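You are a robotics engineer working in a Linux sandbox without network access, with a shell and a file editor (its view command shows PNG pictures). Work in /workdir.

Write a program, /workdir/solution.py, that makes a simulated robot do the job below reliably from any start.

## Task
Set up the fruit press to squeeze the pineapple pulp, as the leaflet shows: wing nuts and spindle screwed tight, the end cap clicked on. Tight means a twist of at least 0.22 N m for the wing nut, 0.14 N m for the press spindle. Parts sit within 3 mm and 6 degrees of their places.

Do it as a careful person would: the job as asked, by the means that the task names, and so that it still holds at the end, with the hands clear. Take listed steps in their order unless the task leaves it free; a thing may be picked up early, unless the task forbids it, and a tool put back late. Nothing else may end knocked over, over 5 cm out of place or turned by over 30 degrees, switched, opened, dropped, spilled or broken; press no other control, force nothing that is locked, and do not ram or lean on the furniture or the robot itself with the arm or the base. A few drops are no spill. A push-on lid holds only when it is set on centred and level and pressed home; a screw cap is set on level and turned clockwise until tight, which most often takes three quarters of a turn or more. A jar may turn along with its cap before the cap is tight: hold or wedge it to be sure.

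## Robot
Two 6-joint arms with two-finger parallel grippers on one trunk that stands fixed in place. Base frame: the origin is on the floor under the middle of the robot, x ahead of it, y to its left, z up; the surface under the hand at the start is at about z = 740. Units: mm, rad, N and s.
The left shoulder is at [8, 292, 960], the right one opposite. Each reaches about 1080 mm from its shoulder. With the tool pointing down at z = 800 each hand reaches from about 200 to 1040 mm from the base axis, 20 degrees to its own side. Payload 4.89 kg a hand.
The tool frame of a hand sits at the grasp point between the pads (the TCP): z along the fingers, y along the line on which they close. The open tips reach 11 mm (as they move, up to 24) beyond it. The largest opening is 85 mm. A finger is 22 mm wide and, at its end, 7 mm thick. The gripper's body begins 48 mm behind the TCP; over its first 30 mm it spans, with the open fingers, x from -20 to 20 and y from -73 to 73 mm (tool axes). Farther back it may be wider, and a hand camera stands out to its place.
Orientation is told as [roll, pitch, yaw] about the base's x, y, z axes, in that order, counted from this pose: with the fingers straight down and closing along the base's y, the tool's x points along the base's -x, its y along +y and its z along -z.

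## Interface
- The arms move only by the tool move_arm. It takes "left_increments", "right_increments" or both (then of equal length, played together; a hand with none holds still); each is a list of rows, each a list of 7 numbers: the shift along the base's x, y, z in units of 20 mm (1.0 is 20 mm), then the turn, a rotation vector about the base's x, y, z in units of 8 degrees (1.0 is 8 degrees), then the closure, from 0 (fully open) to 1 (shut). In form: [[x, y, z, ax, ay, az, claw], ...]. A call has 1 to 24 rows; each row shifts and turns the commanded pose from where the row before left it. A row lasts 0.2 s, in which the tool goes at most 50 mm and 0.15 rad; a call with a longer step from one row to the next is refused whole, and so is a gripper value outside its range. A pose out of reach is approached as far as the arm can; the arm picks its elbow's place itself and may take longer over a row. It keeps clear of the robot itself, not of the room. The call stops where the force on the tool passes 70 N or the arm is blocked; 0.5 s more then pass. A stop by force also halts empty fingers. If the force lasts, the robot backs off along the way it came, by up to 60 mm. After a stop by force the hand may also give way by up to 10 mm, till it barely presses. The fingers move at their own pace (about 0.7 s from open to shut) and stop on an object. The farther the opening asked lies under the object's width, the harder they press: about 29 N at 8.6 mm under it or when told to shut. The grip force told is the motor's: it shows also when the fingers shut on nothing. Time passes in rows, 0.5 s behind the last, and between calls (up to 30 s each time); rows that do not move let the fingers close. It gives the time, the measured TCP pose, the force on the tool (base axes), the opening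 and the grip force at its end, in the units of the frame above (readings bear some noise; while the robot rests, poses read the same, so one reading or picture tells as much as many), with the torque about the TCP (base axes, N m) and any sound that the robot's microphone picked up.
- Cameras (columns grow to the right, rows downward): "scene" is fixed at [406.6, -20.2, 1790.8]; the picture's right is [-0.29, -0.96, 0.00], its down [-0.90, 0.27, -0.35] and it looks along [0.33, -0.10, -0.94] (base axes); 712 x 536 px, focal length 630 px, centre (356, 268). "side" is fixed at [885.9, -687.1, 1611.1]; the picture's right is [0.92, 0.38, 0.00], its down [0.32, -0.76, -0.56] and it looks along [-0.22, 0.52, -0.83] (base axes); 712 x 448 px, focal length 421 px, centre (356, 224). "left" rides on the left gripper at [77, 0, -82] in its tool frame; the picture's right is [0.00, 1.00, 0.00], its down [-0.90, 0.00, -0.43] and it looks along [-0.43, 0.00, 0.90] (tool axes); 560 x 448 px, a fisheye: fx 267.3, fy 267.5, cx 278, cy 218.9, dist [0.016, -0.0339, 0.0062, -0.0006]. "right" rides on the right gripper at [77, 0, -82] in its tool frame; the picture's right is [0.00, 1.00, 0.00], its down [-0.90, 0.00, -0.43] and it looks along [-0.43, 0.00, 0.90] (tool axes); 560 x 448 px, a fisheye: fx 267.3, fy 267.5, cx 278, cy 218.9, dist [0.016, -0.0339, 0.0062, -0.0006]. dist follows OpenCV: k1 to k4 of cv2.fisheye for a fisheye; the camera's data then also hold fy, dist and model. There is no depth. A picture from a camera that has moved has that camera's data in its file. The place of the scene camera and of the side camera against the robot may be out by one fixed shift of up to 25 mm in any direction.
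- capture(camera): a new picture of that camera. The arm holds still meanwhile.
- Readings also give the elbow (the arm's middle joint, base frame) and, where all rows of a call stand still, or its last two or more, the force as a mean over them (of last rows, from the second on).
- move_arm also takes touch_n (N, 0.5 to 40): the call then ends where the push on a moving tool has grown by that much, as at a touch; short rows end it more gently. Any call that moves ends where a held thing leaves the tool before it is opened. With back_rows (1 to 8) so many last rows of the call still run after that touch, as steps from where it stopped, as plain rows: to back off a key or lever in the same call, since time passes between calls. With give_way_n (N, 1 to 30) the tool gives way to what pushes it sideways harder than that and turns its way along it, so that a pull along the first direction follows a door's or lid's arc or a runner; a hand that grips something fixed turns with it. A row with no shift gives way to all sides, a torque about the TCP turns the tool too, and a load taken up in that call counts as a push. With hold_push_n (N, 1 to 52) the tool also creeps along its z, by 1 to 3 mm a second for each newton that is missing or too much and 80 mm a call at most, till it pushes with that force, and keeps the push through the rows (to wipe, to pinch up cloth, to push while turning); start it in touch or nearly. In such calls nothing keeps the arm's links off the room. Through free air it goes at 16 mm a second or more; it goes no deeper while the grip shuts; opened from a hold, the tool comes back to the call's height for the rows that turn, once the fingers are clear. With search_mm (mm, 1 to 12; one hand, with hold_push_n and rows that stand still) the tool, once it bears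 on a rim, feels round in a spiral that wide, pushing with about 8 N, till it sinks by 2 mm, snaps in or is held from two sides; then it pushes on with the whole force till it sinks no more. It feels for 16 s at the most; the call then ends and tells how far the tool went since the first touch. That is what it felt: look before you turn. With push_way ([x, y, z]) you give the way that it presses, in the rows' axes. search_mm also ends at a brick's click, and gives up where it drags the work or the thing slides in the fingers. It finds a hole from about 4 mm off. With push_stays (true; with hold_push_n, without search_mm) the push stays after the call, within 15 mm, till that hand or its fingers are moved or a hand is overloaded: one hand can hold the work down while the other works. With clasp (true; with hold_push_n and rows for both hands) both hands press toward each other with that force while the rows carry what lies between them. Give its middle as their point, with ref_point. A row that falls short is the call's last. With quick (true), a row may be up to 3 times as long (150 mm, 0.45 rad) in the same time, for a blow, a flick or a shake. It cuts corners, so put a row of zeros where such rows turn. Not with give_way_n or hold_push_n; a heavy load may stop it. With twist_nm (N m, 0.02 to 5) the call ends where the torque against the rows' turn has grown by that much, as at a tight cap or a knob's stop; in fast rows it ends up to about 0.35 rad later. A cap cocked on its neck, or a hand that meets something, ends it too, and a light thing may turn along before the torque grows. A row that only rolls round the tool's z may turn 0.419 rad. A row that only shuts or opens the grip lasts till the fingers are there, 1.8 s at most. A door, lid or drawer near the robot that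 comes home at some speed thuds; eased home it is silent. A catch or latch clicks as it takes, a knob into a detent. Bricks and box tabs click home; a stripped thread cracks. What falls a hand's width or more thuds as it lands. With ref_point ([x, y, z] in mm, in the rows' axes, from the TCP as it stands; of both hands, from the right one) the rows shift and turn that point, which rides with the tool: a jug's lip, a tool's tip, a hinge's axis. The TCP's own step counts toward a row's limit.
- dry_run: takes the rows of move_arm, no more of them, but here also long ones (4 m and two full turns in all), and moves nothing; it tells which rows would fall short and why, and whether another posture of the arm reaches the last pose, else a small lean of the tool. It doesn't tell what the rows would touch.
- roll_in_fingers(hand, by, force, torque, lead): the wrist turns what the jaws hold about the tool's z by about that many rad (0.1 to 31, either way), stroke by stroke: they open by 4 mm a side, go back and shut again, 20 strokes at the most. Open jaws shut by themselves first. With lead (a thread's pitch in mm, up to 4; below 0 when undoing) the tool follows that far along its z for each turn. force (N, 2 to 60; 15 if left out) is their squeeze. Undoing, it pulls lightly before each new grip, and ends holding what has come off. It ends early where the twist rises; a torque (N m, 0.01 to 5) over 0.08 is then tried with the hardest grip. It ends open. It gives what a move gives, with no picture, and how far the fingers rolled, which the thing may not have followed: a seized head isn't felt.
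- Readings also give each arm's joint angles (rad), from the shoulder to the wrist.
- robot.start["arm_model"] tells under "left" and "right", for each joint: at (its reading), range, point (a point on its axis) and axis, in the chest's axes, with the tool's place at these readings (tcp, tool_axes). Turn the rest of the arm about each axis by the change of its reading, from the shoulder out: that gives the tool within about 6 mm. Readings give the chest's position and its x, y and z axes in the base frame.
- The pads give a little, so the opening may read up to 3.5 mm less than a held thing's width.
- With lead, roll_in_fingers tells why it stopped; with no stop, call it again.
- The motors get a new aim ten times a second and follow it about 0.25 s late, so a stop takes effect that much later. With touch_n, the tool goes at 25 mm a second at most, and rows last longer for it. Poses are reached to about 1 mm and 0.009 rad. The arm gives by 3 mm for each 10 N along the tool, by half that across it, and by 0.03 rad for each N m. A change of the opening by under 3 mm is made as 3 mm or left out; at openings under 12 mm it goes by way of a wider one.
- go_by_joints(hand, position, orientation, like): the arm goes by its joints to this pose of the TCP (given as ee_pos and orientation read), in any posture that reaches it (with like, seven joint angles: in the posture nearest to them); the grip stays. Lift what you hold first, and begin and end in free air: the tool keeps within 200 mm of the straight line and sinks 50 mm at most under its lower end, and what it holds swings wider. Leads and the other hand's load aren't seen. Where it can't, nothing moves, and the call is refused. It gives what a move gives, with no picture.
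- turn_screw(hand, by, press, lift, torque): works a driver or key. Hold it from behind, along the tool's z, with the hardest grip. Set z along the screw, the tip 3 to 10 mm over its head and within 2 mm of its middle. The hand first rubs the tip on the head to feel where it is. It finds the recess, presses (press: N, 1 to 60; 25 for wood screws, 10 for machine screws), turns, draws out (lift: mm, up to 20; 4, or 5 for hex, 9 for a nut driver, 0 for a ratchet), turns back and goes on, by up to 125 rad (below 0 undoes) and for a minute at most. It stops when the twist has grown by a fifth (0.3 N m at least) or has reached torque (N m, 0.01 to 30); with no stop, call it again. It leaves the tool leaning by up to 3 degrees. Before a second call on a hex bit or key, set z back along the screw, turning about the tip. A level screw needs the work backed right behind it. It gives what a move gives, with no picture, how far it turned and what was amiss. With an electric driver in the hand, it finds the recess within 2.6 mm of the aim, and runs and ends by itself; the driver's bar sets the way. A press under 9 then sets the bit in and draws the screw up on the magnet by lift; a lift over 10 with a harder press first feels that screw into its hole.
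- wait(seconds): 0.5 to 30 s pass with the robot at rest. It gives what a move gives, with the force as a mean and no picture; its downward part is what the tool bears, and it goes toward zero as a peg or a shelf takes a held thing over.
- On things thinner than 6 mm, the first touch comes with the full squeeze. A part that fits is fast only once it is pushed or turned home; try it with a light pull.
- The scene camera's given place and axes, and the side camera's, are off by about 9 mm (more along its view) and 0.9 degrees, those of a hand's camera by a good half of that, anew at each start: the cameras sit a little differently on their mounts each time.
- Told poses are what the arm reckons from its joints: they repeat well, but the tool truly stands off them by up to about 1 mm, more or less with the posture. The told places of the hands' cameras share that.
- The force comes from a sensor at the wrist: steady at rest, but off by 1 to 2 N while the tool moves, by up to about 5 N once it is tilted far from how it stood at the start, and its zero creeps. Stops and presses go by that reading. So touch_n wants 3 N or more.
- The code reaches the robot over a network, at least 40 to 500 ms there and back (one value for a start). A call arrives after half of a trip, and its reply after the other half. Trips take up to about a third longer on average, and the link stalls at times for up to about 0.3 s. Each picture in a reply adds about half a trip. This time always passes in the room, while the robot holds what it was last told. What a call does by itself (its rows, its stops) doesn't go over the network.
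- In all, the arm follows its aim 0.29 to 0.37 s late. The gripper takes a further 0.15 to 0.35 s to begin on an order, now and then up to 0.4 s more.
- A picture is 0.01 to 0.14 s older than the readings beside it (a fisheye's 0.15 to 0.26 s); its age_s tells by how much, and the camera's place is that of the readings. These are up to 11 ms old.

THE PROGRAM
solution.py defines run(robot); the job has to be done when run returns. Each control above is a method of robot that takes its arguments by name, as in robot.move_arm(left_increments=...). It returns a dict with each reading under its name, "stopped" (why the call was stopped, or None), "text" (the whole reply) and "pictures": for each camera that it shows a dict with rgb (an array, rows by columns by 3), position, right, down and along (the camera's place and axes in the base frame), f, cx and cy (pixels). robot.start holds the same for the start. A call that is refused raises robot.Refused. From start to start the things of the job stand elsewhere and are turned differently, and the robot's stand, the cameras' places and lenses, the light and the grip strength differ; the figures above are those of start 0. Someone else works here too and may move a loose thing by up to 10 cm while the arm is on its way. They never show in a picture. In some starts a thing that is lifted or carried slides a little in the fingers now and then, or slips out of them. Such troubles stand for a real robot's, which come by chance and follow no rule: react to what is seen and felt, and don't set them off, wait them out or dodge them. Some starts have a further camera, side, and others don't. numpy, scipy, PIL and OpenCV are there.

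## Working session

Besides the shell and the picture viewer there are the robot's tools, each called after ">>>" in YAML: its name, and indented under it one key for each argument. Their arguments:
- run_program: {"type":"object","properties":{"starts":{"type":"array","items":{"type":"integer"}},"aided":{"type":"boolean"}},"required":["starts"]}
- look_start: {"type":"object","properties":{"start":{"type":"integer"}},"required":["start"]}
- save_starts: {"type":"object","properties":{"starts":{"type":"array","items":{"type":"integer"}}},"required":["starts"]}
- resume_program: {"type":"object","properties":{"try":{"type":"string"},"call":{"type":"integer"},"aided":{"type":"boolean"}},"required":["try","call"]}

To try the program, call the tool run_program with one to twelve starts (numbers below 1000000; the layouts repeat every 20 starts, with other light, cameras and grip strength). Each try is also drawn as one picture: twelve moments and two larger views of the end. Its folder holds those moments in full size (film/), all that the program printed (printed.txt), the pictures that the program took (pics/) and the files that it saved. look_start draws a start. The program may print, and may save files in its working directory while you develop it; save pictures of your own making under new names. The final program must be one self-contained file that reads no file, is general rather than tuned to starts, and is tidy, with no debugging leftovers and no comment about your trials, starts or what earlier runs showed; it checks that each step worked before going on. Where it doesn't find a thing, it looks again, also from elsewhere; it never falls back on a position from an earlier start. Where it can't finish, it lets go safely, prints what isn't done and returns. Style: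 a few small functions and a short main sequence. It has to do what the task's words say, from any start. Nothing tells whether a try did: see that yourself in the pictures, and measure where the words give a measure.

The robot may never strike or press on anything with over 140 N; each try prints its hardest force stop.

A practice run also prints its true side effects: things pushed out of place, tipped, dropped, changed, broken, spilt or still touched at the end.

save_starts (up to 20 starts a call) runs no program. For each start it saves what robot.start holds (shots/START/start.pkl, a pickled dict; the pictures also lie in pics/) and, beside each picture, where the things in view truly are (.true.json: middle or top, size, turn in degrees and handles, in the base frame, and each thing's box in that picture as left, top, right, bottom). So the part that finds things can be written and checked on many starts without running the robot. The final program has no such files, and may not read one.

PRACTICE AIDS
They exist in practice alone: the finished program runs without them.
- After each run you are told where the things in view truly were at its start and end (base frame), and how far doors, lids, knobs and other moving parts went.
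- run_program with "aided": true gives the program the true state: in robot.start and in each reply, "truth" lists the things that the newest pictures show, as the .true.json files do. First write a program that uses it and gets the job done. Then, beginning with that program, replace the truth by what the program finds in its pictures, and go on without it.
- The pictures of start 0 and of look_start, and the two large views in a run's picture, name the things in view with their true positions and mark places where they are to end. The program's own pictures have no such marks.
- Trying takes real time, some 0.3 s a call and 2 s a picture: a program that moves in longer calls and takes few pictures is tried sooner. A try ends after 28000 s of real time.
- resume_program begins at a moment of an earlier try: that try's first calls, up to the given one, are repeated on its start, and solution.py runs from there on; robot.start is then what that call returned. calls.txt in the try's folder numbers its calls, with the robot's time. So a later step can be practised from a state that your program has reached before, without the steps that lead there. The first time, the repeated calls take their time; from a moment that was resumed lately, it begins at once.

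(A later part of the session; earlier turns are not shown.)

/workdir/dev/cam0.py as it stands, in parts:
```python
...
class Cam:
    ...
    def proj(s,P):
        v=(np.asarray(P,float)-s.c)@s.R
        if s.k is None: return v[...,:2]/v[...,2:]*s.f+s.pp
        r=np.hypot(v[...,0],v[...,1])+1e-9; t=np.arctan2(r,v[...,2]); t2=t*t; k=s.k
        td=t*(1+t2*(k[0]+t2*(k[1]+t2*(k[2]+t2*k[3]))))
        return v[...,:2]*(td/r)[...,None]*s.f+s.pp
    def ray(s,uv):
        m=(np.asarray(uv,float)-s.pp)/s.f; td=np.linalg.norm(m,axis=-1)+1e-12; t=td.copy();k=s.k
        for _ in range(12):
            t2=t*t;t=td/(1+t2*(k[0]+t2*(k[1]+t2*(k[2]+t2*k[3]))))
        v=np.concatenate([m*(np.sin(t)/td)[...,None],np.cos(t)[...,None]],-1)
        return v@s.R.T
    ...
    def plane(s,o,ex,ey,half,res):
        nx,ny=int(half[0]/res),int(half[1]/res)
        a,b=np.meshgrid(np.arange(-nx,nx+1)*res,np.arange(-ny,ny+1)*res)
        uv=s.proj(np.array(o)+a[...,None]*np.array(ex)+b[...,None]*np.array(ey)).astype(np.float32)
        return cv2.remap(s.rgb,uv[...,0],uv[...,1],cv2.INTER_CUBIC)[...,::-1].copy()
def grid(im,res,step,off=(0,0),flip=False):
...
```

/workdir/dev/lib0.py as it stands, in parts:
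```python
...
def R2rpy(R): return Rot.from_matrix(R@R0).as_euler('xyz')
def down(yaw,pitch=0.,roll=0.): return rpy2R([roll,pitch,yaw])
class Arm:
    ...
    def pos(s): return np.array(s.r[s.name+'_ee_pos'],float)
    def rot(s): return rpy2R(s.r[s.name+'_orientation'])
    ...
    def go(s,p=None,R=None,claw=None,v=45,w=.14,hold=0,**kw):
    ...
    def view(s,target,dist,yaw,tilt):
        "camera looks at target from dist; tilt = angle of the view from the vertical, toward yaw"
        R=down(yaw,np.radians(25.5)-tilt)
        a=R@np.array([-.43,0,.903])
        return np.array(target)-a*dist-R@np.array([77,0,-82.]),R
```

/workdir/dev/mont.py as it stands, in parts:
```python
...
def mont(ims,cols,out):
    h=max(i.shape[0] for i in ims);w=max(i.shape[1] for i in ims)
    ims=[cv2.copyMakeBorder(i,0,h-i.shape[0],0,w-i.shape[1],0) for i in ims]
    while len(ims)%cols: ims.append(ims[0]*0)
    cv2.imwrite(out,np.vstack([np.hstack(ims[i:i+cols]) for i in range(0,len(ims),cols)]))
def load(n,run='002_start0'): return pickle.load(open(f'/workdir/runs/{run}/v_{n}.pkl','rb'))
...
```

View /tmp/a.png

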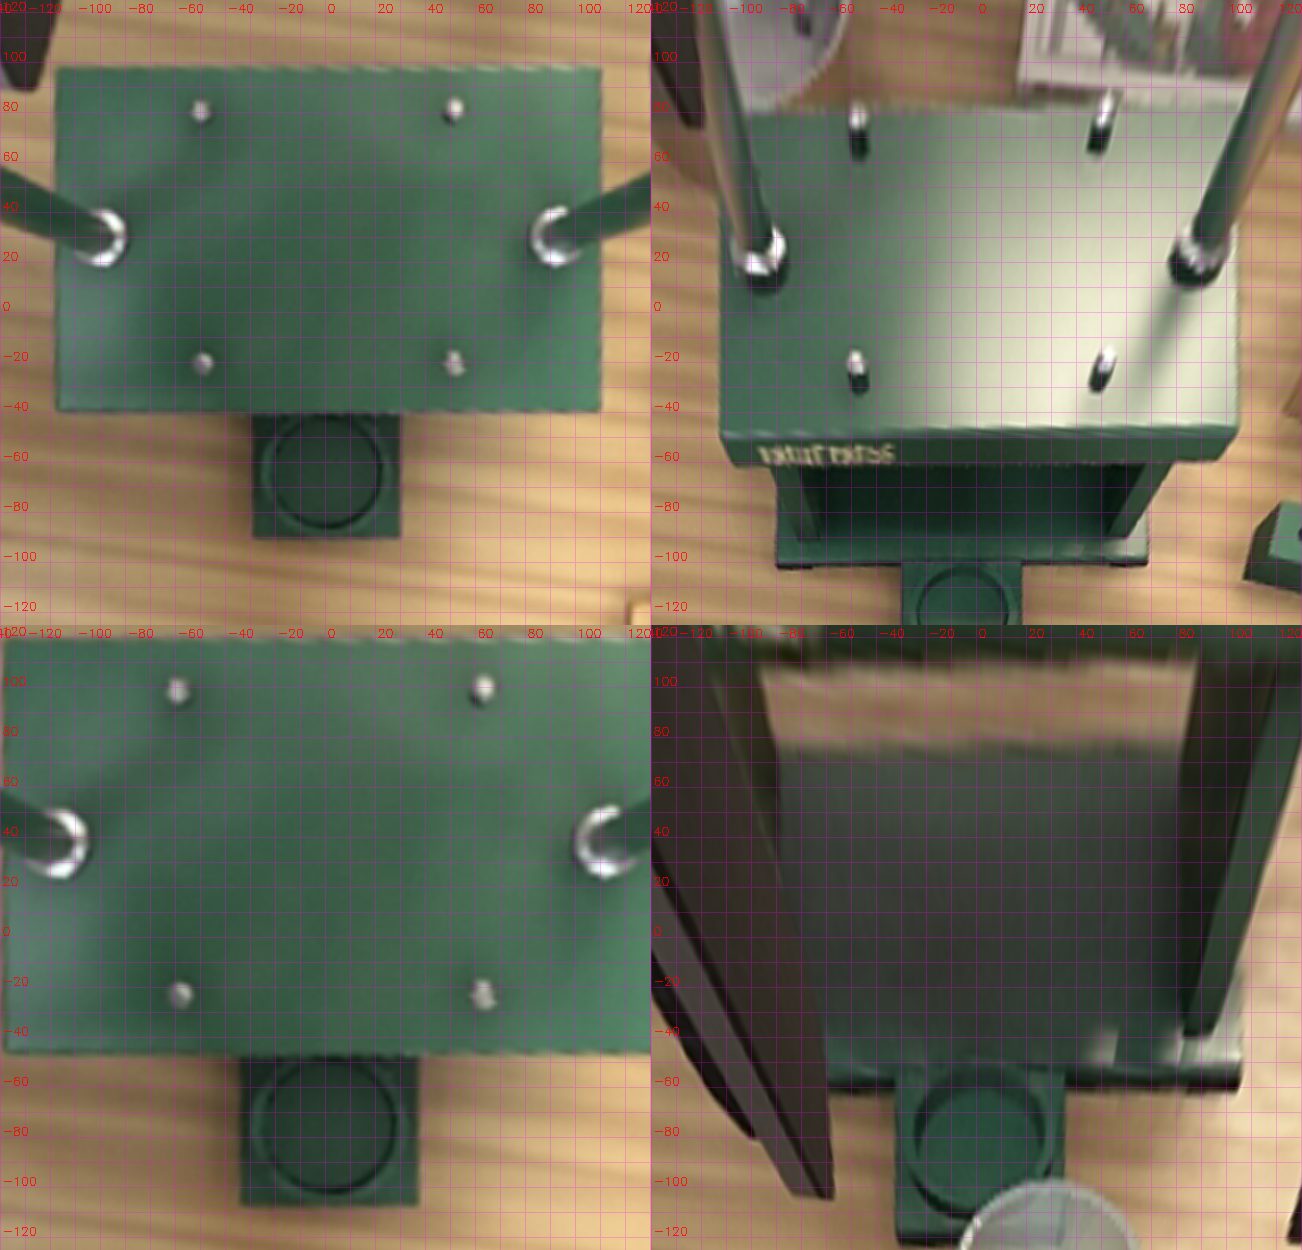

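```bash
cd /workdir; cat > dev/e2.py <<'E'
def run(robot):
    T={}
    for t in robot.start['truth']: T.setdefault(t['name'],t)
    L=Arm(robot,'left');R=Arm(robot,'right')
    out=[]
    def goto(A,p,Rm,**k):
        A.p=A.pos();A.R=A.rot()
        # turn by the way that keeps the wrist in range
        y0=R2rpy(A.R)[2];y1=R2rpy(Rm)[2]
        if abs(y1-y0)>2.5: A.go(A.p,down((y0+y1)/2))
        return A.go(p,Rm,**k)
    def shot(A,name,c,dist,yaw,tilt,via=900):
        p,Rm=A.view(c,dist,np.radians(yaw),np.radians(tilt))
        if via:
            if A.p[2]<via: goto(A,[A.p[0],A.p[1],via],A.R)
            goto(A,[p[0],p[1],max(p[2],via)],Rm)
        goto(A,p,Rm,hold=2)
        r=robot.capture(camera=A.name)
        for t in r['truth']:
            if t['name'] in T and t['name'] not in('thick washer','wing nut') and t['centre']!=T[t['name']]['centre']:
                print('MOVED',t,A.pos(),A.r['t']);T[t['name']]=t
        print(name,dist,yaw,tilt,np.round(A.pos()-p,1),A.r['t'])
        out.append(dict(name=name,arm=A.name,yaw=yaw,tilt=tilt,pic=r['pictures'][A.name],p=A.pos(),R=A.rot(),truth=r['truth']))
    c=lambda n:np.array(T[n]['centre'])
    V=[(0,5),(0,55),(60,25),(120,45),(-60,25),(-120,45)]
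    for y,t in V: shot(R,'bar',c('crossbar'),200,y,t)
    for y,t in V: shot(R,'board',c('wing nut'),170,y,t)
    for y,t in [(0,70),(80,70)]: shot(R,'cap',c('end cap'),230,y,t)
    for y,t in [(0,10),(0,60),(60,25),(-60,45)]: shot(R,'wheel',c('hand wheel'),160,y,t)
    for y,t,d in [(0,75,170),(60,60,180),(30,25,200)]: shot(R,'spindle',c('press spindle')+[0,0,25],d,y,t)
    for y,t in [(0,25),(0,65),(60,45),(-60,45)]: shot(R,'post',[725,-187,965],150,y,t,1020)
    for y,t in [(0,25),(70,25),(-70,25),(140,25),(-140,25)]: shot(R,'frame',[716,-96,804],330,y,t,1020)
    goto(R,[500,-450,1100],down(0))
    for y,t in [(0,25),(70,25),(-70,25),(140,25),(-140,25)]: shot(L,'frame',[716,-96,804],330,y,t,1020)
    shot(L,'frame',[716,-96,804],200,6,25,1020)
    shot(L,'frame',[680,-100,790],200,6,60,1020)
    for y,t in [(0,20),(0,65),(-70,35)]: shot(L,'glass',c('juice glass'),180,y,t,1020 if y==0 and t==20 else 880)
    for y,t in [(0,20),(0,65),(-70,35),(70,35)]: shot(L,'pulp',c('pineapple pulp bundle'),170,y,t,1020 if y==0 and t==20 else 880)
    for y,t in [(0,20),(0,65),(-70,35),(70,35)]: shot(L,'piston',c('wooden piston'),170,y,t,880)
    for y,t in [(0,20),(0,65),(-70,35),(70,35)]: shot(L,'sleeve',c('perforated sleeve'),190,y,t,880)
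    for y,t in [(0,20),(0,20),(-20,60),(-70,35),(-130,35)]: shot(L,'pan',c('juice pan'),190,y,t,880)
    goto(L,[700,250,950],down(0))
    for cl in (0,.25,.5,.75,1):
        L.go(claw=cl,hold=5);r=robot.capture(camera='left');print(cl,L.r['left_opening'],L.r['left_finger_force'],L.r['t'])
        out.append(dict(name='claw',arm='left',yaw=cl,tilt=L.r['left_opening'],pic=r['pictures']['left'],p=L.pos(),R=L.rot()))
    pickle.dump(out,open('survey.pkl','wb'))
E
cat dev/lib0.py dev/e2.py > solution.py
```

```text
(no output)
```

>>> run_program:
  starts: [0]
  aided: true

```text
start 0: the program ran to its end; ended at 344 s after 236 calls; force stops 0; side effects: none; picture: runs/003_start0/film.png
truly, at the start (base frame, mm): press frame middle [684.0, -99.0, 858.0], turned -84.0 degrees; juice glass middle [500.0, -140.0, 765.0], turned -139.0 degrees; juice pan middle [939.0, 59.0, 753.0], turned 106.0 degrees; perforated sleeve middle [922.0, 236.0, 775.0], turned -169.0 degrees; pineapple pulp bundle middle [653.0, 175.0, 763.0], turned -93.0 degrees; wooden piston middle [670.0, 306.0, 763.0], turned 176.0 degrees; crossbar middle [656.0, -380.0, 752.0], turned -99.0 degrees; thick washer middle [533.0, -286.0, 758.0], turned -84.0 degrees; thick washer middle [538.0, -335.0, 758.0], turned -84.0 degrees; hand wheel middle [805.0, -484.0, 748.0], turned 174.0 degrees; wing nut middle [543.0, -390.0, 758.0], turned 6.0 degrees; wing nut middle [548.0, -440.0, 758.0], turned 6.0 degrees; press spindle middle [775.0, -323.0, 801.0], turned -113.0 degrees; end cap middle [553.0, -487.0, 757.0], turned -84.0 degrees; parts board middle [543.0, -385.0, 748.0], turned -84.0 degrees; small saucer middle [653.0, 175.0, 748.0], turned -93.0 degrees
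truly, at the end (base frame, mm): press frame middle [684.0, -99.0, 858.0], turned -84.0 degrees; juice glass middle [500.0, -140.0, 765.0], turned -139.0 degrees; juice pan middle [939.0, 59.0, 753.0], turned 106.0 degrees; perforated sleeve middle [922.0, 236.0, 775.0], turned -169.0 degrees; pineapple pulp bundle middle [653.0, 175.0, 763.0], turned -93.0 degrees; wooden piston middle [670.0, 306.0, 763.0], turned 176.0 degrees; crossbar middle [656.0, -380.0, 752.0], turned -99.0 degrees; thick washer middle [533.0, -286.0, 758.0], turned -84.0 degrees; thick washer middle [538.0, -335.0, 758.0], turned -84.0 degrees; hand wheel middle [805.0, -484.0, 748.0], turned 174.0 degrees; wing nut middle [543.0, -390.0, 758.0], turned 6.0 degrees; wing nut middle [548.0, -440.0, 758.0], turned 6.0 degrees; press spindle middle [775.0, -323.0, 801.0], turned -113.0 degrees; end cap middle [553.0, -487.0, 757.0], turned -84.0 degrees; small saucer middle [653.0, 175.0, 748.0], turned -93.0 degrees; parts board middle [543.0, -385.0, 748.0], turned -84.0 degrees
bar 200 0 5 [0.7 0.  0.5] 4.5
bar 200 0 55 [0.5 0.  0.2] 10.4
bar 200 60 25 [-0.5 -0.4 -1.1] 15.8
bar 200 120 45 [-0.4 -0.1 -0.3] 21.0
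bar 200 -60 25 [0.2 0.6 0. ] 30.2
bar 200 -120 45 [ 0.   0.4 -0. ] 35.4
board 170 0 5 [ 0.2 -0.6 -0. ] 42.3
board 170 0 55 [ 0.2  0.  -0.3] 47.3
board 170 60 25 [-0.1 -0.3  0.3] 53.1
board 170 120 45 [0.6 0.2 0.1] 58.3
board 170 -60 25 [0.3 0.4 0.4] 67.5
board 170 -120 45 [-0.6 -0.7  0.5] 72.7
cap 230 0 70 [19.1 21.2 68.5] 78.5
cap 230 80 70 [-66.8 122.2  68.5] 81.5
wheel 160 0 10 [0.4 0.3 1.4] 87.1
wheel 160 0 60 [ 0.5 -0.3 -0.2] 92.6
wheel 160 60 25 [-0.4  0.  -0.7] 98.2
wheel 160 -60 45 [ 0.5 -0.2  0.4] 105.6
spindle 170 0 75 [ 0.3  0.1 -0.3] 111.2
spindle 180 60 60 [0.8 0.7 0.2] 116.0
spindle 200 30 25 [-0.3  0.2  0.3] 120.5
post 150 0 25 [-0.3  0.1  0.1] 124.9
post 150 0 65 [ 0.3 -0.7  0.1] 129.2
post 150 60 45 [ 1.1 -0.4  0.3] 134.0
post 150 -60 45 [ 0.4  0.2 -0.3] 140.2
frame 330 0 25 [ 0.2 -0.6 -0.5] 145.1
frame 330 70 25 [ 0.1 -0.2 -0. ] 149.2
frame 330 -70 25 [-0.1 -0.  -0.2] 155.2
frame 330 140 25 [-0.1  0.4 -0.1] 163.8
frame 330 -140 25 [ 0.  -0.2  0.1] 174.1
frame 330 0 25 [-0.1  0.   0.8] 182.0
frame 330 70 25 [-0.3 -0.1 -0.5] 186.3
frame 330 -70 25 [-0.3  0.1 -0. ] 192.2
frame 330 140 25 [-14.6  19.8  -1.1] 200.1
frame 330 -140 25 [-0.5  0.8 -0.2] 210.1
frame 200 6 25 [ 0.4 -0.2 -0.1] 217.5
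frame 200 6 60 [ 0.4  0.1 -0.9] 222.7
glass 180 0 20 [-0.6 -0.2 -0.2] 228.3
glass 180 0 65 [-0.4  0.2 -0.6] 233.0
glass 180 -70 35 [-0.1 -0.1 -0.2] 238.4
pulp 170 0 20 [-0.4  0.  -0.3] 244.8
pulp 170 0 65 [ 0.9 -0.2 -1. ] 249.7
pulp 170 -70 35 [0.2 0.6 0.4] 255.3
pulp 170 70 35 [0.3 0.4 0.5] 262.5
piston 170 0 20 [-0.1  0.   0.5] 268.0
piston 170 0 65 [ 0.3  0.1 -0.1] 272.9
piston 170 -70 35 [0.4 0.3 0.1] 278.5
piston 170 70 35 [-0.2  0.5  0. ] 285.7
sleeve 190 0 20 [ 0.3 -0.6 -0.5] 291.4
sleeve 190 0 65 [ 0.5 -0.1 -0.6] 295.9
sleeve 190 -70 35 [-0.3  0.2 -0.1] 301.1
sleeve 190 70 35 [ 0.  -0.3  0.1] 308.1
pan 190 0 20 [-16.8  81.2  34.6] 311.9
pan 190 0 20 [-18.   72.7  33.3] 314.9
pan 190 -20 60 [0.  0.8 0. ] 320.0
pan 190 -70 35 [0.3 0.4 0.6] 324.9
pan 190 -130 35 [-19.9   4.1  36.3] 328.0
0 85.1 0.0 333.0
0.25 64.4 0.1 335.5
0.5 42.3 0.1 338.3
0.75 21.2 0.1 341.0
1 0.0 21.7 343.5
```

```bash
ls /workdir/runs
```

```text
002_start0
003_start0
```

```bash
cd /workdir/dev; cat > fit0.py <<'E'
from cam0 import *; from mont import mont
from scipy.optimize import least_squares
from scipy.ndimage import map_coordinates
S=pickle.load(open('/workdir/runs/003_start0/survey.pkl','rb'))
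def ring(r,z,c=(0,0),eye=None,side=0,step=2.):
    n=max(16,int(2*np.pi*r/step)) if np.isscalar(step) and step>0 else -step
    a=np.arange(n)*2*np.pi/n; u=np.c_[np.cos(a),np.sin(a),0*a]
    P=u*r+[c[0],c[1],z];T=np.c_[-u[:,1],u[:,0],0*a]
    return P,T
def line(a,b,n=20):
    a=np.array(a,float);b=np.array(b,float);t=(np.arange(n)+.5)/n
    return a+(b-a)*t[:,None],np.tile((b-a)/np.linalg.norm(b-a),(n,1))
def rect(x0,x1,y0,y1,z,n=(40,12)):
    return cat([line([x0,y0,z],[x1,y0,z],n[0]),line([x1,y0,z],[x1,y1,z],n[1]),line([x1,y1,z],[x0,y1,z],n[0]),line([x0,y1,z],[x0,y0,z],n[1])])
def cat(l): return np.vstack([e[0] for e in l]),np.vstack([e[1] for e in l])
def place(E,pose):
    R=Rot.from_euler('z',pose[2]).as_matrix();return E[0]@R.T+[pose[0],pose[1],0],E[1]@R.T
def match(cam,E,L):
    P,T=E;uv=cam.proj(P);t=cam.proj(P+T*.1)-uv;t/=np.linalg.norm(t,axis=1)[:,None];n=np.c_[t[:,1],-t[:,0]]
    s=np.arange(-L-.5,L+.51,.25);q=uv[:,None]+n[:,None]*s[None,:,None]
    im=cam.rgb.astype(np.float32)
    pr=sum(cv2.remap(im,(q[...,0]+k*t[:,None,0]).astype(np.float32),(q[...,1]+k*t[:,None,1]).astype(np.float32),cv2.INTER_CUBIC) for k in(-1,0,1))/3
    g=np.linalg.norm(pr[:,4:]-pr[:,:-4],axis=2);s=s[2:-2]
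    pk=(g[:,1:-1]>=g[:,2:])&(g[:,1:-1]>g[:,:-2]);sc=np.minimum(g[:,1:-1],60)**.5*pk*np.exp(-.5*(s[1:-1]/L)**2);i=sc.argmax(1)+1;r=np.arange(len(i))
    a,b,c=g[r,i-1],g[r,i],g[r,i+1];off=s[i]+.25*np.clip(.5*(a-c)/np.minimum(a-2*b+c,-1e-6),-.5,.5)
    ok=(sc.max(1)>0)&(b>6)&(np.hypot(*(uv-cam.pp).T)<270)&(uv[:,1]>2)&(uv[:,1]<370)&~((uv[:,1]>250)&(abs(uv[:,0]-278)>85))
    return uv+n*off[:,None],n,ok
def draw(cam,E,half=None,z=3,c=None):
    uv=cam.proj(E[0]);c=np.round((uv.min(0)+uv.max(0))/2 if c is None else c)
    half=half or np.ptp(uv,axis=0).max()/2+10; z=240/half
    M=np.array([[z,0,240-z*c[0]],[0,z,240-z*c[1]]]);im=cv2.warpAffine(cam.rgb[...,::-1],M,(480,480),flags=cv2.INTER_CUBIC)
    for p in uv@M[:,:2].T+M[:,2]: cv2.circle(im,tuple(int(v) for v in np.round(p*8)),6,(255,0,255),-1,cv2.LINE_AA,3)
    return im
def triang(cams,uvs):
    A=np.zeros((3,3));b=np.zeros(3)
    for c,u in zip(cams,uvs):
        d=c.ray(u);M=np.eye(3)-np.outer(d,d);A+=M;b+=M@c.c
    return np.linalg.solve(A,b)
E
cat > c1.py <<'E'
from fit0 import *
# rough start: model of crossbar + frame, per view shifts, then joint
def bar(d): return cat([rect(-d['bl'],d['bl'],-d['bw'],d['bw'],d['bz'],(50,8)),ring(d['br'],d['bz2'],step=-24),ring(d['bh'],d['bz2'],step=-16),ring(d['hr'],d['bz'],(d['hx'],0),step=-16),ring(d['hr'],d['bz'],(-d['hx'],0),step=-16)])
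def frame(d): return cat([rect(-d['fx'],d['fx'],-d['fy'],d['fy'],d['fz'],(50,30))])
D=dict(bl=108,bw=16,bz=756,br=14,bz2=764,bh=6.3,hr=4.7,hx=92,fx=111,fy=70,fz=804)
poses=dict(bar=[656,-380,np.radians(-99)],frame=[717.8,-95.4,np.radians(-84)])
M=dict(bar=bar,frame=frame)
out={}
for arm in('right','left'):
  V=[v for v in S if v['arm']==arm and v['name'] in M]
  fix=np.zeros(6)
  keys=[k for k in D if arm=='right']
  def unpack(x):
    d=dict(D);d.update(zip(keys,x[12:]));return x[:6],dict(bar=x[6:9],frame=x[9:12]),d
  x=np.r_[fix,poses['bar'],poses['frame'],[D[k] for k in keys]]
  x0=x.copy()
  for it,L in enumerate([8,6,4,3,2,2,1.5,1.5]):
    f,ps,d=unpack(x);ms=[]
    for v in V:
        cam=Cam(v['pic'],f);E=place(M[v['name']](d),ps[v['name']])
        if it==0:
            best=None
            for dx in range(-10,11,2):
              for dy in range(-10,11,2):
                E2=(E[0]+[dx,dy,0],E[1]);q,n,ok=match(cam,E2,2);uv=cam.proj(E2[0])
                gi=cam.__dict__.setdefault('g',np.linalg.norm(np.dstack([cv2.Sobel(cv2.GaussianBlur(cam.rgb,(0,0),1.2),cv2.CV_32F,1,0),cv2.Sobel(cv2.GaussianBlur(cam.rgb,(0,0),1.2),cv2.CV_32F,0,1)]),axis=2))
                sc=map_coordinates(gi,uv.T[::-1],order=1).sum()
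                if best is None or sc>best[0]:best=(sc,E2)
            ms.append(match(cam,best[1],3))
        else: ms.append(match(cam,E,L))
    def res(x):
        f,ps,d=unpack(x);r=[]
        for v,(q,n,ok) in zip(V,ms):
            r.append(((Cam(v['pic'],f).proj(place(M[v['name']](d),ps[v['name']])[0])-q)*n).sum(1)[ok])
        return np.r_[np.concatenate(r),(x-x0)*np.r_[[.02]*3,[10]*3,[.01]*(len(x)-6)]]
    x=least_squares(res,x,loss='cauchy',f_scale=max(.4,L/6),x_scale='jac').x
  f,ps,d=unpack(x);print(arm,np.round(f[:3],2),np.round(np.degrees(f[3:]),2),{k:np.round([p[0],p[1],np.degrees(p[2])],2) for k,p in ps.items()},{k:round(float(v),2) for k,v in d.items()},np.median(abs(res(x))))
  D=d;out[arm]=f
  for v,(q,n,ok) in zip(V,ms):
    cam=Cam(v['pic'],f);fn=lambda p:((cam.proj(place(M[v['name']](d),p)[0]+[0,0,p[3]])-q)*n).sum(1)[ok]
    p0=np.r_[ps[v['name']],0];p=least_squares(fn,p0,loss='cauchy',f_scale=.3).x
    print('  ',v['name'],v['yaw'],v['tilt'],np.round((p-p0)*[1,1,57.3,1],2),np.median(abs(fn(p0))).round(2),np.median(abs(fn(p))).round(2))
pickle.dump(out,open('fix0.pkl','wb'))
E
time python3 c1.py
```

```text
right [ 0.82  4.47 13.53] [-0.05  0.34  0.17] {'bar': array([ 656.9 , -378.91,  -98.71]), 'frame': array([717.82, -94.49, -84.13])} {'bl': 101.24, 'bw': 14.78, 'bz': 758.09, 'br': 13.22, 'bz2': 763.94, 'bh': 5.98, 'hr': 4.45, 'hx': 84.42, 'fx': 105.81, 'fy': 67.05, 'fz': 808.17} 0.21757816616771467
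   bar 0 5 [-0.04 -0.21 -0.03 -0.38] 0.24 0.2
   bar 0 55 [-0.14  0.11  0.08  0.14] 0.17 0.16
   bar 60 25 [ 0.02  0.46  0.08 -0.15] 0.34 0.17
   bar 120 45 [ 0.15 -0.21 -0.08  0.07] 0.23 0.21
   bar -60 25 [ 0.02 -0.05  0.01  0.02] 0.15 0.14
   bar -120 45 [-0.03  0.05 -0.05  0.04] 0.2 0.18
   frame 0 25 [-0.04  0.06  0.02  0.28] 0.24 0.23
   frame 70 25 [-0.13 -0.13 -0.04 -0.29] 0.23 0.12
   frame -70 25 [ 0.1  -0.25 -0.05 -0.11] 0.4 0.35
   frame 140 25 [ 0.21  0.18 -0.01  0.38] 0.17 0.15
   frame -140 25 [-0.02 -0.09  0.07 -0.12] 0.13 0.12
left [5.96 4.78 8.64] [-0.36 -0.48  1.88] {'bar': array([ 656., -380.,  -99.]), 'frame': array([716.04, -94.79, -85.75])} {'bl': 101.24, 'bw': 14.78, 'bz': 758.09, 'br': 13.22, 'bz2': 763.94, 'bh': 5.98, 'hr': 4.45, 'hx': 84.42, 'fx': 105.81, 'fy': 67.05, 'fz': 808.17} 0.38888892034512557
   frame 0 25 [-0.29  0.42 -0.05  1.08] 0.38 0.3
   frame 70 25 [-0.43 -0.29  0.03  0.76] 0.21 0.28
   frame -70 25 [-0.27 -0.64  0.15 -0.98] 0.45 0.2
   frame 140 25 [ 0.   -0.27  0.04  1.43] 0.37 0.17
   frame -140 25 [-0.52  0.42  0.   -2.19] 0.37 0.16
   frame 6 25 [ 0.28  1.13  0.09 -1.3 ] 0.53 0.2
   frame 6 60 [ 0.66 -0.09 -0.08 -0.48] 0.49 0.35
real	0m27.742s
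user	0m29.773s
sys	0m2.569s
```

```bash
cd /workdir/dev; sed -i "s/keys=\[k for k in D if arm=='right'\]/keys=[k for k in D if arm=='right' and k not in('bl','bw','fx')]/; s/enumerate(\[8,6,4,3,2,2,1.5,1.5\])/enumerate([8,8,8,6,6,4,3,2,2,1.5,1.5])/" c1.py; cat >> c1.py <<'E'
ims=[]
for v in S:
    if v['name'] in M and (v['arm'],v['name'],v['yaw'],v['tilt']) in [('right','bar',0,5),('right','bar',120,45),('right','frame',70,25),('left','frame',0,25),('left','frame',-70,25),('left','frame',6,25)]:
        ims.append(draw(Cam(v['pic'],out[v['arm']]),place(M[v['name']](D),PS[v['arm']][v['name']])))
mont(ims,3,'/tmp/a.png')
E
sed -i "s/^out={}/out={};PS={}/; s/D=d;out\[arm\]=f/D=d;out[arm]=f;PS[arm]=ps/" c1.py; time python3 c1.py
```

```text
right [ 1.    5.49 -0.1 ] [0.17 0.3  0.25] {'bar': array([ 656.92, -378.9 ,  -98.82]), 'frame': array([717.81, -94.4 , -84.26])} {'bl': 108.0, 'bw': 16.0, 'bz': 758.48, 'br': 14.18, 'bz2': 764.76, 'bh': 6.42, 'hr': 4.76, 'hx': 90.55, 'fx': 111.0, 'fy': 70.18, 'fz': 806.86} 0.26069371707609834
   bar 0 5 [-0.09 -0.12 -0.03 -0.04] 0.26 0.25
   bar 0 55 [-0.58  0.16  0.09  0.5 ] 0.22 0.19
   bar 60 25 [-0.09  0.39  0.18  0.16] 0.44 0.24
   bar 120 45 [ 0.1  -0.26 -0.12 -0.01] 0.24 0.17
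   bar -60 25 [ 0.03 -0.05 -0.06  0.04] 0.26 0.23
   bar -120 45 [0.1  0.27 0.04 0.16] 0.21 0.2
   frame 0 25 [0.26 0.01 0.05 0.09] 0.24 0.24
   frame 70 25 [ 0.03 -0.04  0.03 -0.53] 0.23 0.14
   frame -70 25 [ 0.04  0.66 -0.06  0.57] 0.47 0.3
   frame 140 25 [-0.07  0.32  0.02  0.  ] 0.23 0.19
   frame -140 25 [-0.21 -0.34  0.09 -0.48] 0.19 0.12
left [ 1.11  4.2  -2.91] [-0.48  0.34  0.14] {'bar': array([ 656., -380.,  -99.]), 'frame': array([716.58, -95.06, -83.84])} {'bl': 108.0, 'bw': 16.0, 'bz': 758.48, 'br': 14.18, 'bz2': 764.76, 'bh': 6.42, 'hr': 4.76, 'hx': 90.55, 'fx': 111.0, 'fy': 70.18, 'fz': 806.86} 0.21042610319122362
   frame 0 25 [ 0.62  0.21 -0.   -0.75] 0.34 0.28
   frame 70 25 [-0.14 -0.25  0.03  0.48] 0.16 0.14
   frame -70 25 [-0.13 -0.1  -0.11 -0.14] 0.25 0.24
   frame 140 25 [ 0.13  0.11  0.05 -0.54] 0.21 0.17
   frame -140 25 [-0.05 -0.25  0.05 -0.24] 0.15 0.12
   frame 6 25 [-0.06  0.05  0.02  0.16] 0.19 0.19
   frame 6 60 [ 0.53 -0.23 -0.45  0.03] 0.29 0.19
real	0m24.758s
user	0m30.587s
sys	0m1.116s
```

View /tmp/a.png

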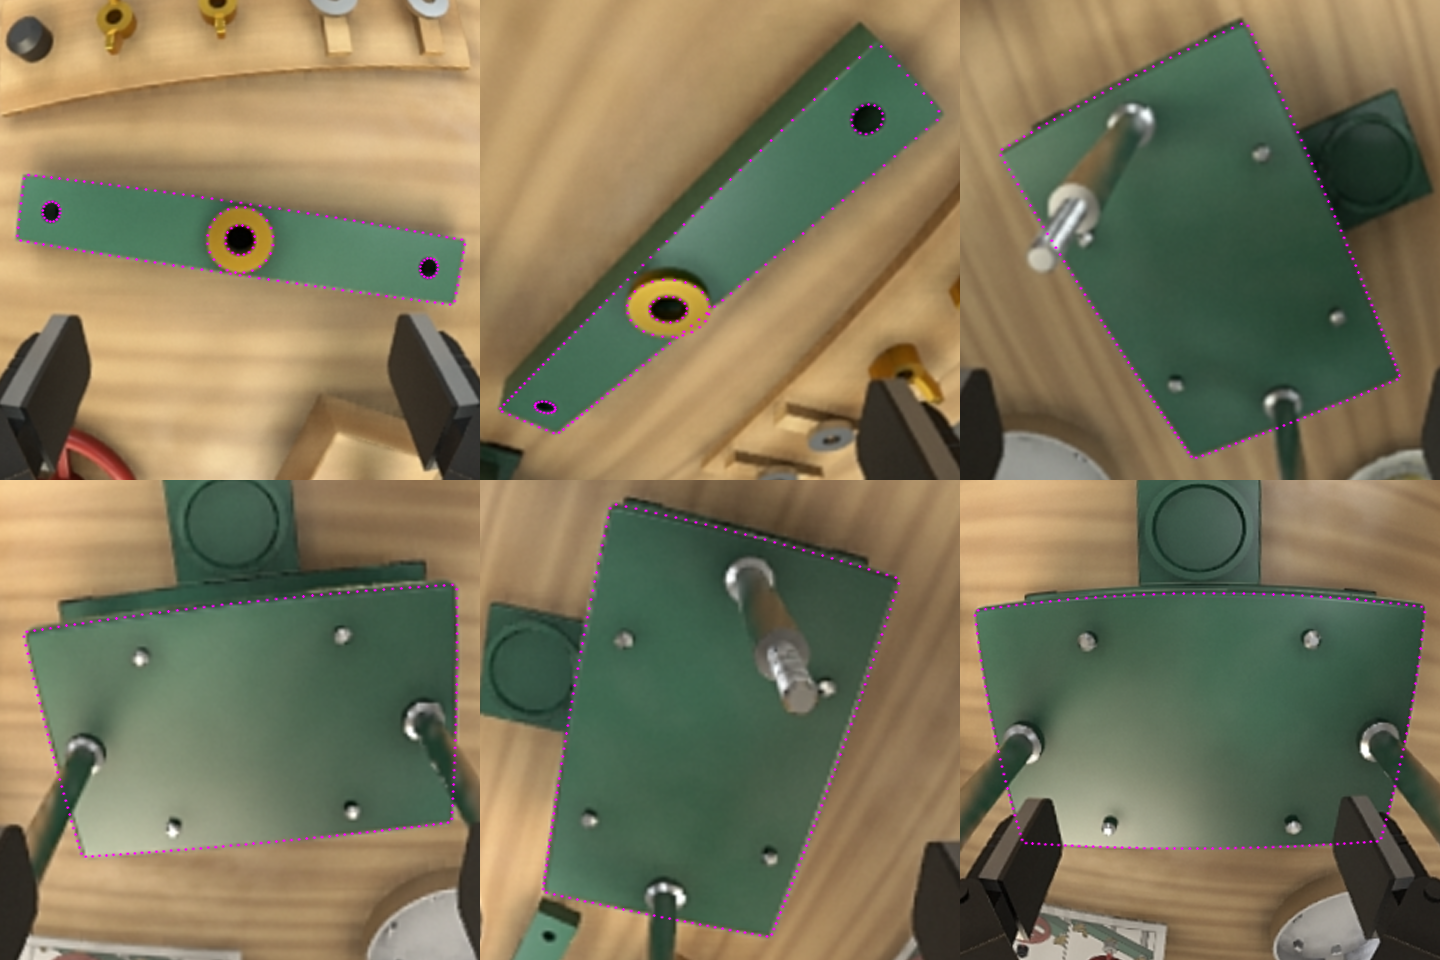

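```bash
cd /workdir/dev; cat > c2.py <<'E'
from fit0 import *
F=pickle.load(open('fix0.pkl','rb'))
def get(n,y,t,arm=None): 
    v=[v for v in S if v['name']==n and v['yaw']==y and v['tilt']==t and arm in(None,v['arm'])][-1]; return Cam(v['pic'],F[v['arm']])
def side(cam,c,half,res,step=10):
    d=np.array(c)-cam.c;d[2]=0;d/=np.linalg.norm(d);ex=np.array([d[1],-d[0],0])
    return grid(cam.plane(c,ex,[0,0,-1],half,res),res,step,off=(0,c[2]),flip=True)
def top(cam,c,half,res,yaw=0,step=10):
    a=np.radians(yaw);return grid(cam.plane(c,[np.cos(a),np.sin(a),0],[np.sin(a),-np.cos(a),0],half,res),res,step,flip=True)
if __name__=='__main__':
  a=np.radians(-84.2);post=np.array([717.8+90*np.cos(a),-94.4+90*np.sin(a)])
  mont([side(get('post',0,65),[*post,955],(30,36),.15,5),side(get('spindle',0,75),[775.8,-322,815],(35,48),.2,5),side(get('glass',0,65),[500,-140,765],(40,48),.2,5),
      side(get('piston',0,65),[670,306,765],(45,48),.2,5),side(get('pulp',0,65),[653,175,765],(45,48),.2,5),side(get('wheel',0,60),[805.5,-483,750],(48,48),.2,5)],3,'/tmp/a.png')
  mont([top(get('pan',-20,60),[939,59,766],(100,105),.33,106),top(get('pan',-70,35),[939,59,766],(100,105),.33,106),top(get('pan',-130,35),[939,59,743],(100,105),.33,106),top(get('frame',6,25),[716.6,-95,746],(100,145),.45,-84)],2,'/tmp/b.png')
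E
python3 c2.py
```

```text
(no output)
```

View /tmp/a.png

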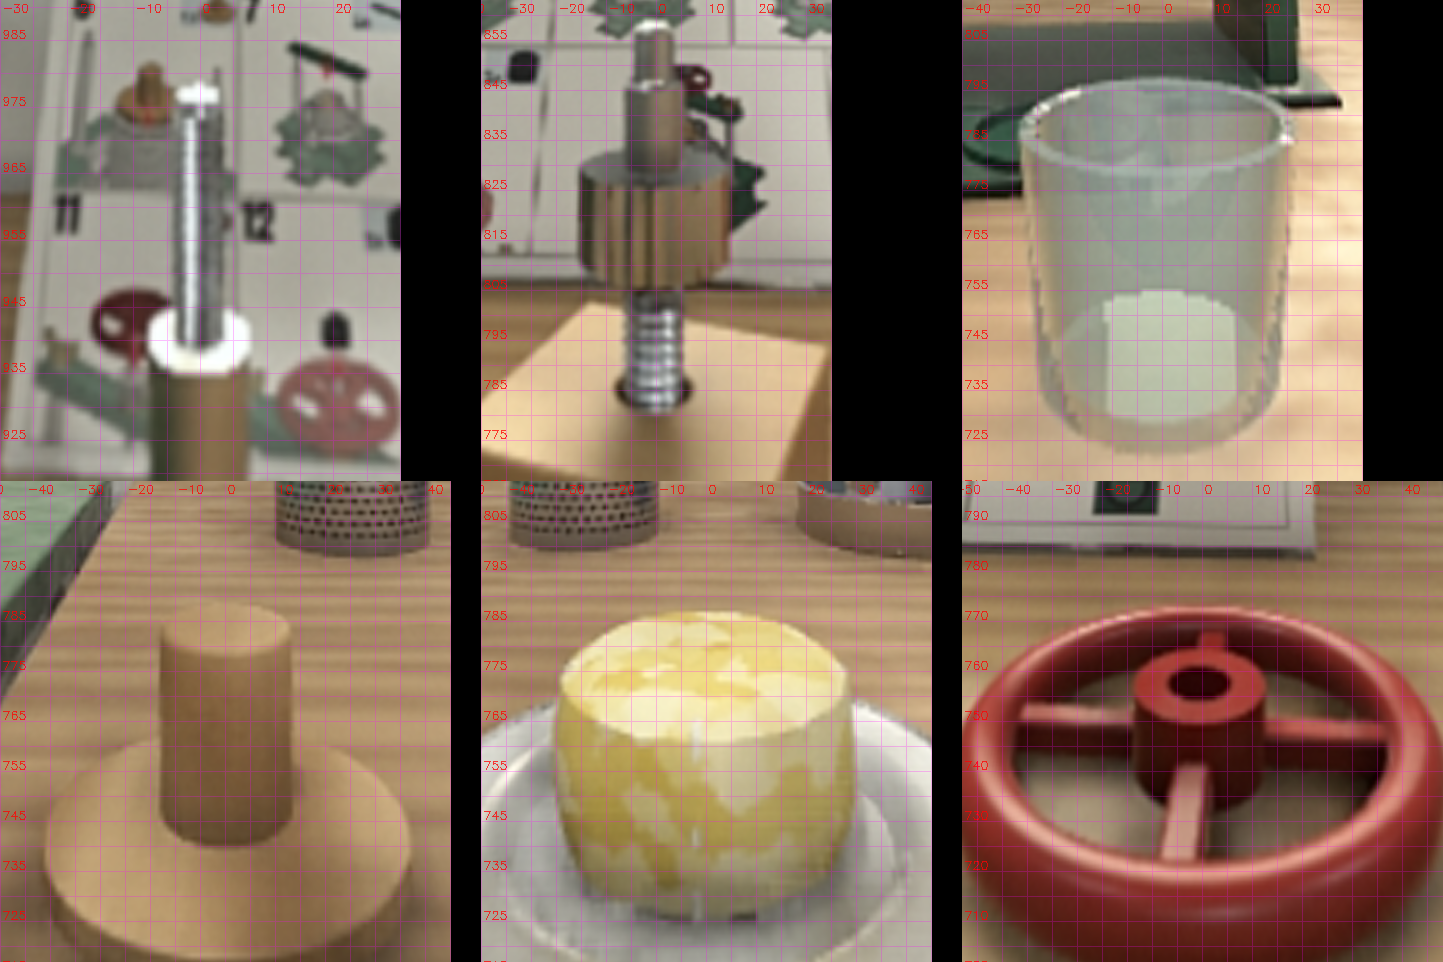

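View /tmp/b.png

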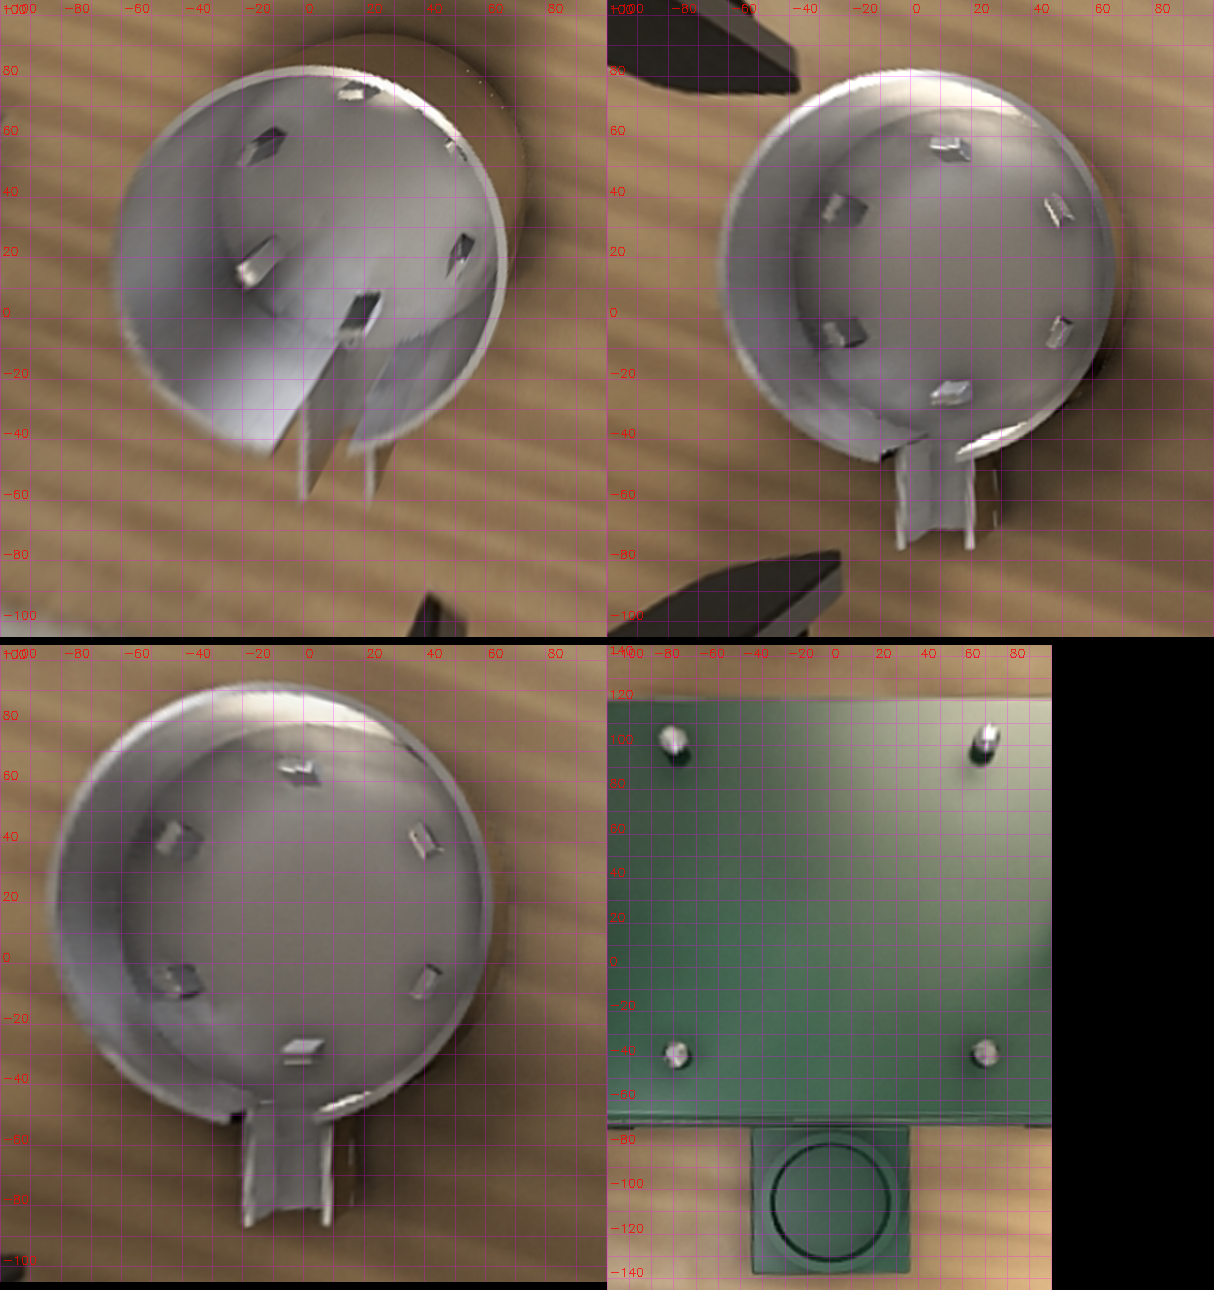

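```bash
cd /workdir/dev; cat > c3.py <<'E'
from c2 import *
import sys
def fitdims(name,model,D,pose,fixed=(),arm=None,Ls=(4,3,2,1.5,1.5),sel=None):
    V=[v for v in S if v['name']==name and arm in(None,v['arm']) and (sel is None or (v['yaw'],v['tilt']) in sel)];cams=[Cam(v['pic'],F[v['arm']]) for v in V]
    keys=[k for k in D if k not in fixed];x=np.r_[pose[0],pose[1],np.radians(pose[2]),[D[k] for k in keys]];x0=x.copy()
    def E(x):
        d=dict(D);d.update(zip(keys,x[3:]));return place(model(d),x[:3])
    for L in Ls:
        ms=[match(c,E(x),L) for c in cams]
        def res(x):
            P=E(x)[0];return np.r_[np.concatenate([((c.proj(P)-q)*n).sum(1)[ok] for c,(q,n,ok) in zip(cams,ms)]),(x-x0)*np.r_[.01,.01,10,[.05]*len(keys)]]
        x=least_squares(res,x,loss='cauchy',f_scale=max(.3,L/6),x_scale='jac').x
    print(name,np.round([x[0],x[1],np.degrees(x[2])],2),{k:round(float(v),2) for k,v in zip(keys,x[3:])},np.median(abs(res(x))).round(2))
    return [draw(c,E(x)) for c in cams]
R=lambda r,z,c=(0,0),n=32:ring(r,z,c,step=-n)
ims=[]
ims+=fitdims('post',lambda d:cat([R(d['r1'],d['z1'],n=20),R(d['r2'],d['z2'],n=16)]),dict(r1=8,z1=940,r2=3.6,z2=976),[726.9,-183.9,0])[:2]
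ims+=fitdims('spindle',lambda d:cat([R(d['r1'],d['z1']),R(d['r2'],d['z2'],n=16),R(d['r3'],d['z3'],n=16),rect(-d['a'],d['a'],-d['a'],d['a'],d['zb'],(12,12))]),dict(r1=15,z1=830,r2=6,z2=846,r3=4,z3=857,a=28,zb=784),[775.8,-322,-113])[1:]
ims+=fitdims('board',lambda d:cat([R(d['r1'],d['z1'],n=20),R(d['r2'],d['z1'],n=16),R(d['wr'],d['wz'],(d['wx'],0)),R(d['wh'],d['wz'],(d['wx'],0),16),R(d['cr'],d['cz'],(d['cx'],0),20),rect(d['x0'],d['x1'],d['y0'],d['y1'],d['bz'])]),dict(r1=9,z1=758,r2=4,wr=12,wh=4.3,wz=760,wx=-55,cr=6.5,cz=767,cx=97,x0=-130,x1=120,y0=-35,y1=35,bz=748),[544,-389,-84])[:3]
ims+=fitdims('wheel',lambda d:cat([R(d['r1'],d['z1']),R(d['r2'],d['z1'],n=16),R(d['r3'],d['z3'],n=60),R(d['r4'],d['z3'],n=60)]),dict(r1=13,z1=756,r2=6.3,r3=46.5,r4=35.5,z3=746),[805.7,-483,0],sel=[(0,10),(60,25),(-60,45)])[:1]
ims+=fitdims('glass',lambda d:cat([R(d['r1'],d['z1'],n=50),R(d['r2'],d['z1'],n=50),R(d['r3'],d['z3'],n=40)]),dict(r1=26.7,z1=790,r2=24.5,r3=21,z3=745),[500,-140,0],Ls=(2,1.5,1.5))[:2]
ims+=fitdims('pulp',lambda d:cat([R(d['r1'],d['z1'],n=50),R(d['r2'],d['z2'],n=60)]),dict(r1=27,z1=781,r2=55,z2=756),[653,175,0])[:1]
ims+=fitdims('piston',lambda d:cat([R(d['r1'],d['z1']),R(d['r2'],d['z2'],n=60)]),dict(r1=13,z1=786,r2=35.5,z2=748),[670,306,0])[:1]
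mont(ims,4,'/tmp/a.png');ims=[]
ims+=fitdims('sleeve',lambda d:cat([R(d['r1'],d['z1'],n=60),R(d['r2'],d['z1'],n=60)]),dict(r1=40,z1=810,r2=37),[922,236,0],Ls=(3,2,1.5,1.5))[2:]
ims+=fitdims('pan',lambda d:cat([R(d['r1'],d['z1'],n=80),R(d['r2'],d['z1'],n=80)]+[line([s*w,-68,d['z2']],[s*w,-d['l'],d['z2']],12) for s in(1,-1) for w in(d['w1'],d['w2'])]),dict(r1=65,z1=766,r2=62,z2=757,w1=11,w2=13.5,l=97),[923.6,54.6,106],Ls=(3,2,1.5,1.5),sel=[(-20,60),(-70,35),(-130,35)],fixed=['l'])[:2]
ims+=fitdims('frame',lambda d:cat([rect(-111,111,-70,70,d['z']),R(d['r1'],d['z1'],(0,d['y']),40),line([-d['w'],-d['e'],d['z2']],[d['w'],-d['e'],d['z2']],16),line([d['w'],-80,d['z2']],[d['w'],-d['e'],d['z2']],14),line([-d['w'],-80,d['z2']],[-d['w'],-d['e'],d['z2']],14)]+[R(d['pr'],d['pz'],(a*d['px'],b*d['px']),10) for a in(1,-1) for b in(1,-1)]+[R(d['cr'],d['cz'],(a*d['cx'],0),20) for a in(1,-1)]),dict(z=806,r1=25.5,z1=750,y=-105,w=35,e=138,z2=745,pr=4,pz=811,px=50,cr=11,cz=809,cx=90),[716.6,-95,-84],arm='left',Ls=(2,1.5,1.5))[-2:]
mont(ims,3,'/tmp/b.png')
E
python3 c3.py; python3 -c "
import cv2;cv2.imwrite('/tmp/a.png',cv2.resize(cv2.imread('/tmp/a.png'),None,fx=.75,fy=.75,interpolation=cv2.INTER_AREA))"
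```

```text
post [ 727.4  -183.77    0.  ] {'r1': 7.7, 'z1': 940.29, 'r2': 3.1, 'z2': 976.8} 0.19
spindle [ 776.2  -321.86 -112.52] {'r1': 14.8, 'z1': 829.85, 'r2': 5.95, 'z2': 845.87, 'r3': 3.91, 'z3': 856.88, 'a': 29.63, 'zb': 785.3} 0.21
board [ 544.48 -389.02  -84.31] {'r1': 9.03, 'z1': 759.91, 'r2': 4.04, 'wr': 12.14, 'wh': 4.42, 'wz': 761.47, 'wx': -55.28, 'cr': 6.04, 'cz': 767.87, 'cx': 97.52, 'x0': -130.42, 'x1': 120.38, 'y0': -34.9, 'y1': 35.23, 'bz': 748.3} 0.22
wheel [ 8.0623e+02 -4.8227e+02 -1.0000e-02] {'r1': 13.14, 'z1': 757.7, 'r2': 6.28, 'r3': 46.53, 'r4': 36.09, 'z3': 745.22} 0.35
glass [ 4.9946e+02 -1.3987e+02 -1.0000e-02] {'r1': 26.35, 'z1': 790.23, 'r2': 24.86, 'r3': 20.98, 'z3': 743.71} 0.38
pulp [652.74 175.2    0.  ] {'r1': 26.15, 'z1': 780.34, 'r2': 55.35, 'z2': 751.08} 0.4
piston [669.7  306.14  -0.  ] {'r1': 12.81, 'z1': 783.16, 'r2': 36.03, 'z2': 745.61} 0.38
sleeve [ 9.2237e+02  2.3627e+02 -2.3000e-01] {'r1': 40.7, 'z1': 808.84, 'r2': 37.46} 0.39
pan [923.93  54.74 107.29] {'r1': 64.32, 'z1': 765.24, 'r2': 63.31, 'z2': 758.64, 'w1': 12.04, 'w2': 12.04} 0.4
frame [716.54 -95.08 -83.82] {'z': 806.97, 'r1': 27.01, 'z1': 747.92, 'y': -104.91, 'w': 36.33, 'e': 137.95, 'z2': 742.97, 'pr': 4.27, 'pz': 811.05, 'px': 50.14, 'cr': 10.88, 'cz': 808.7, 'cx': 90.99} 0.29
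```

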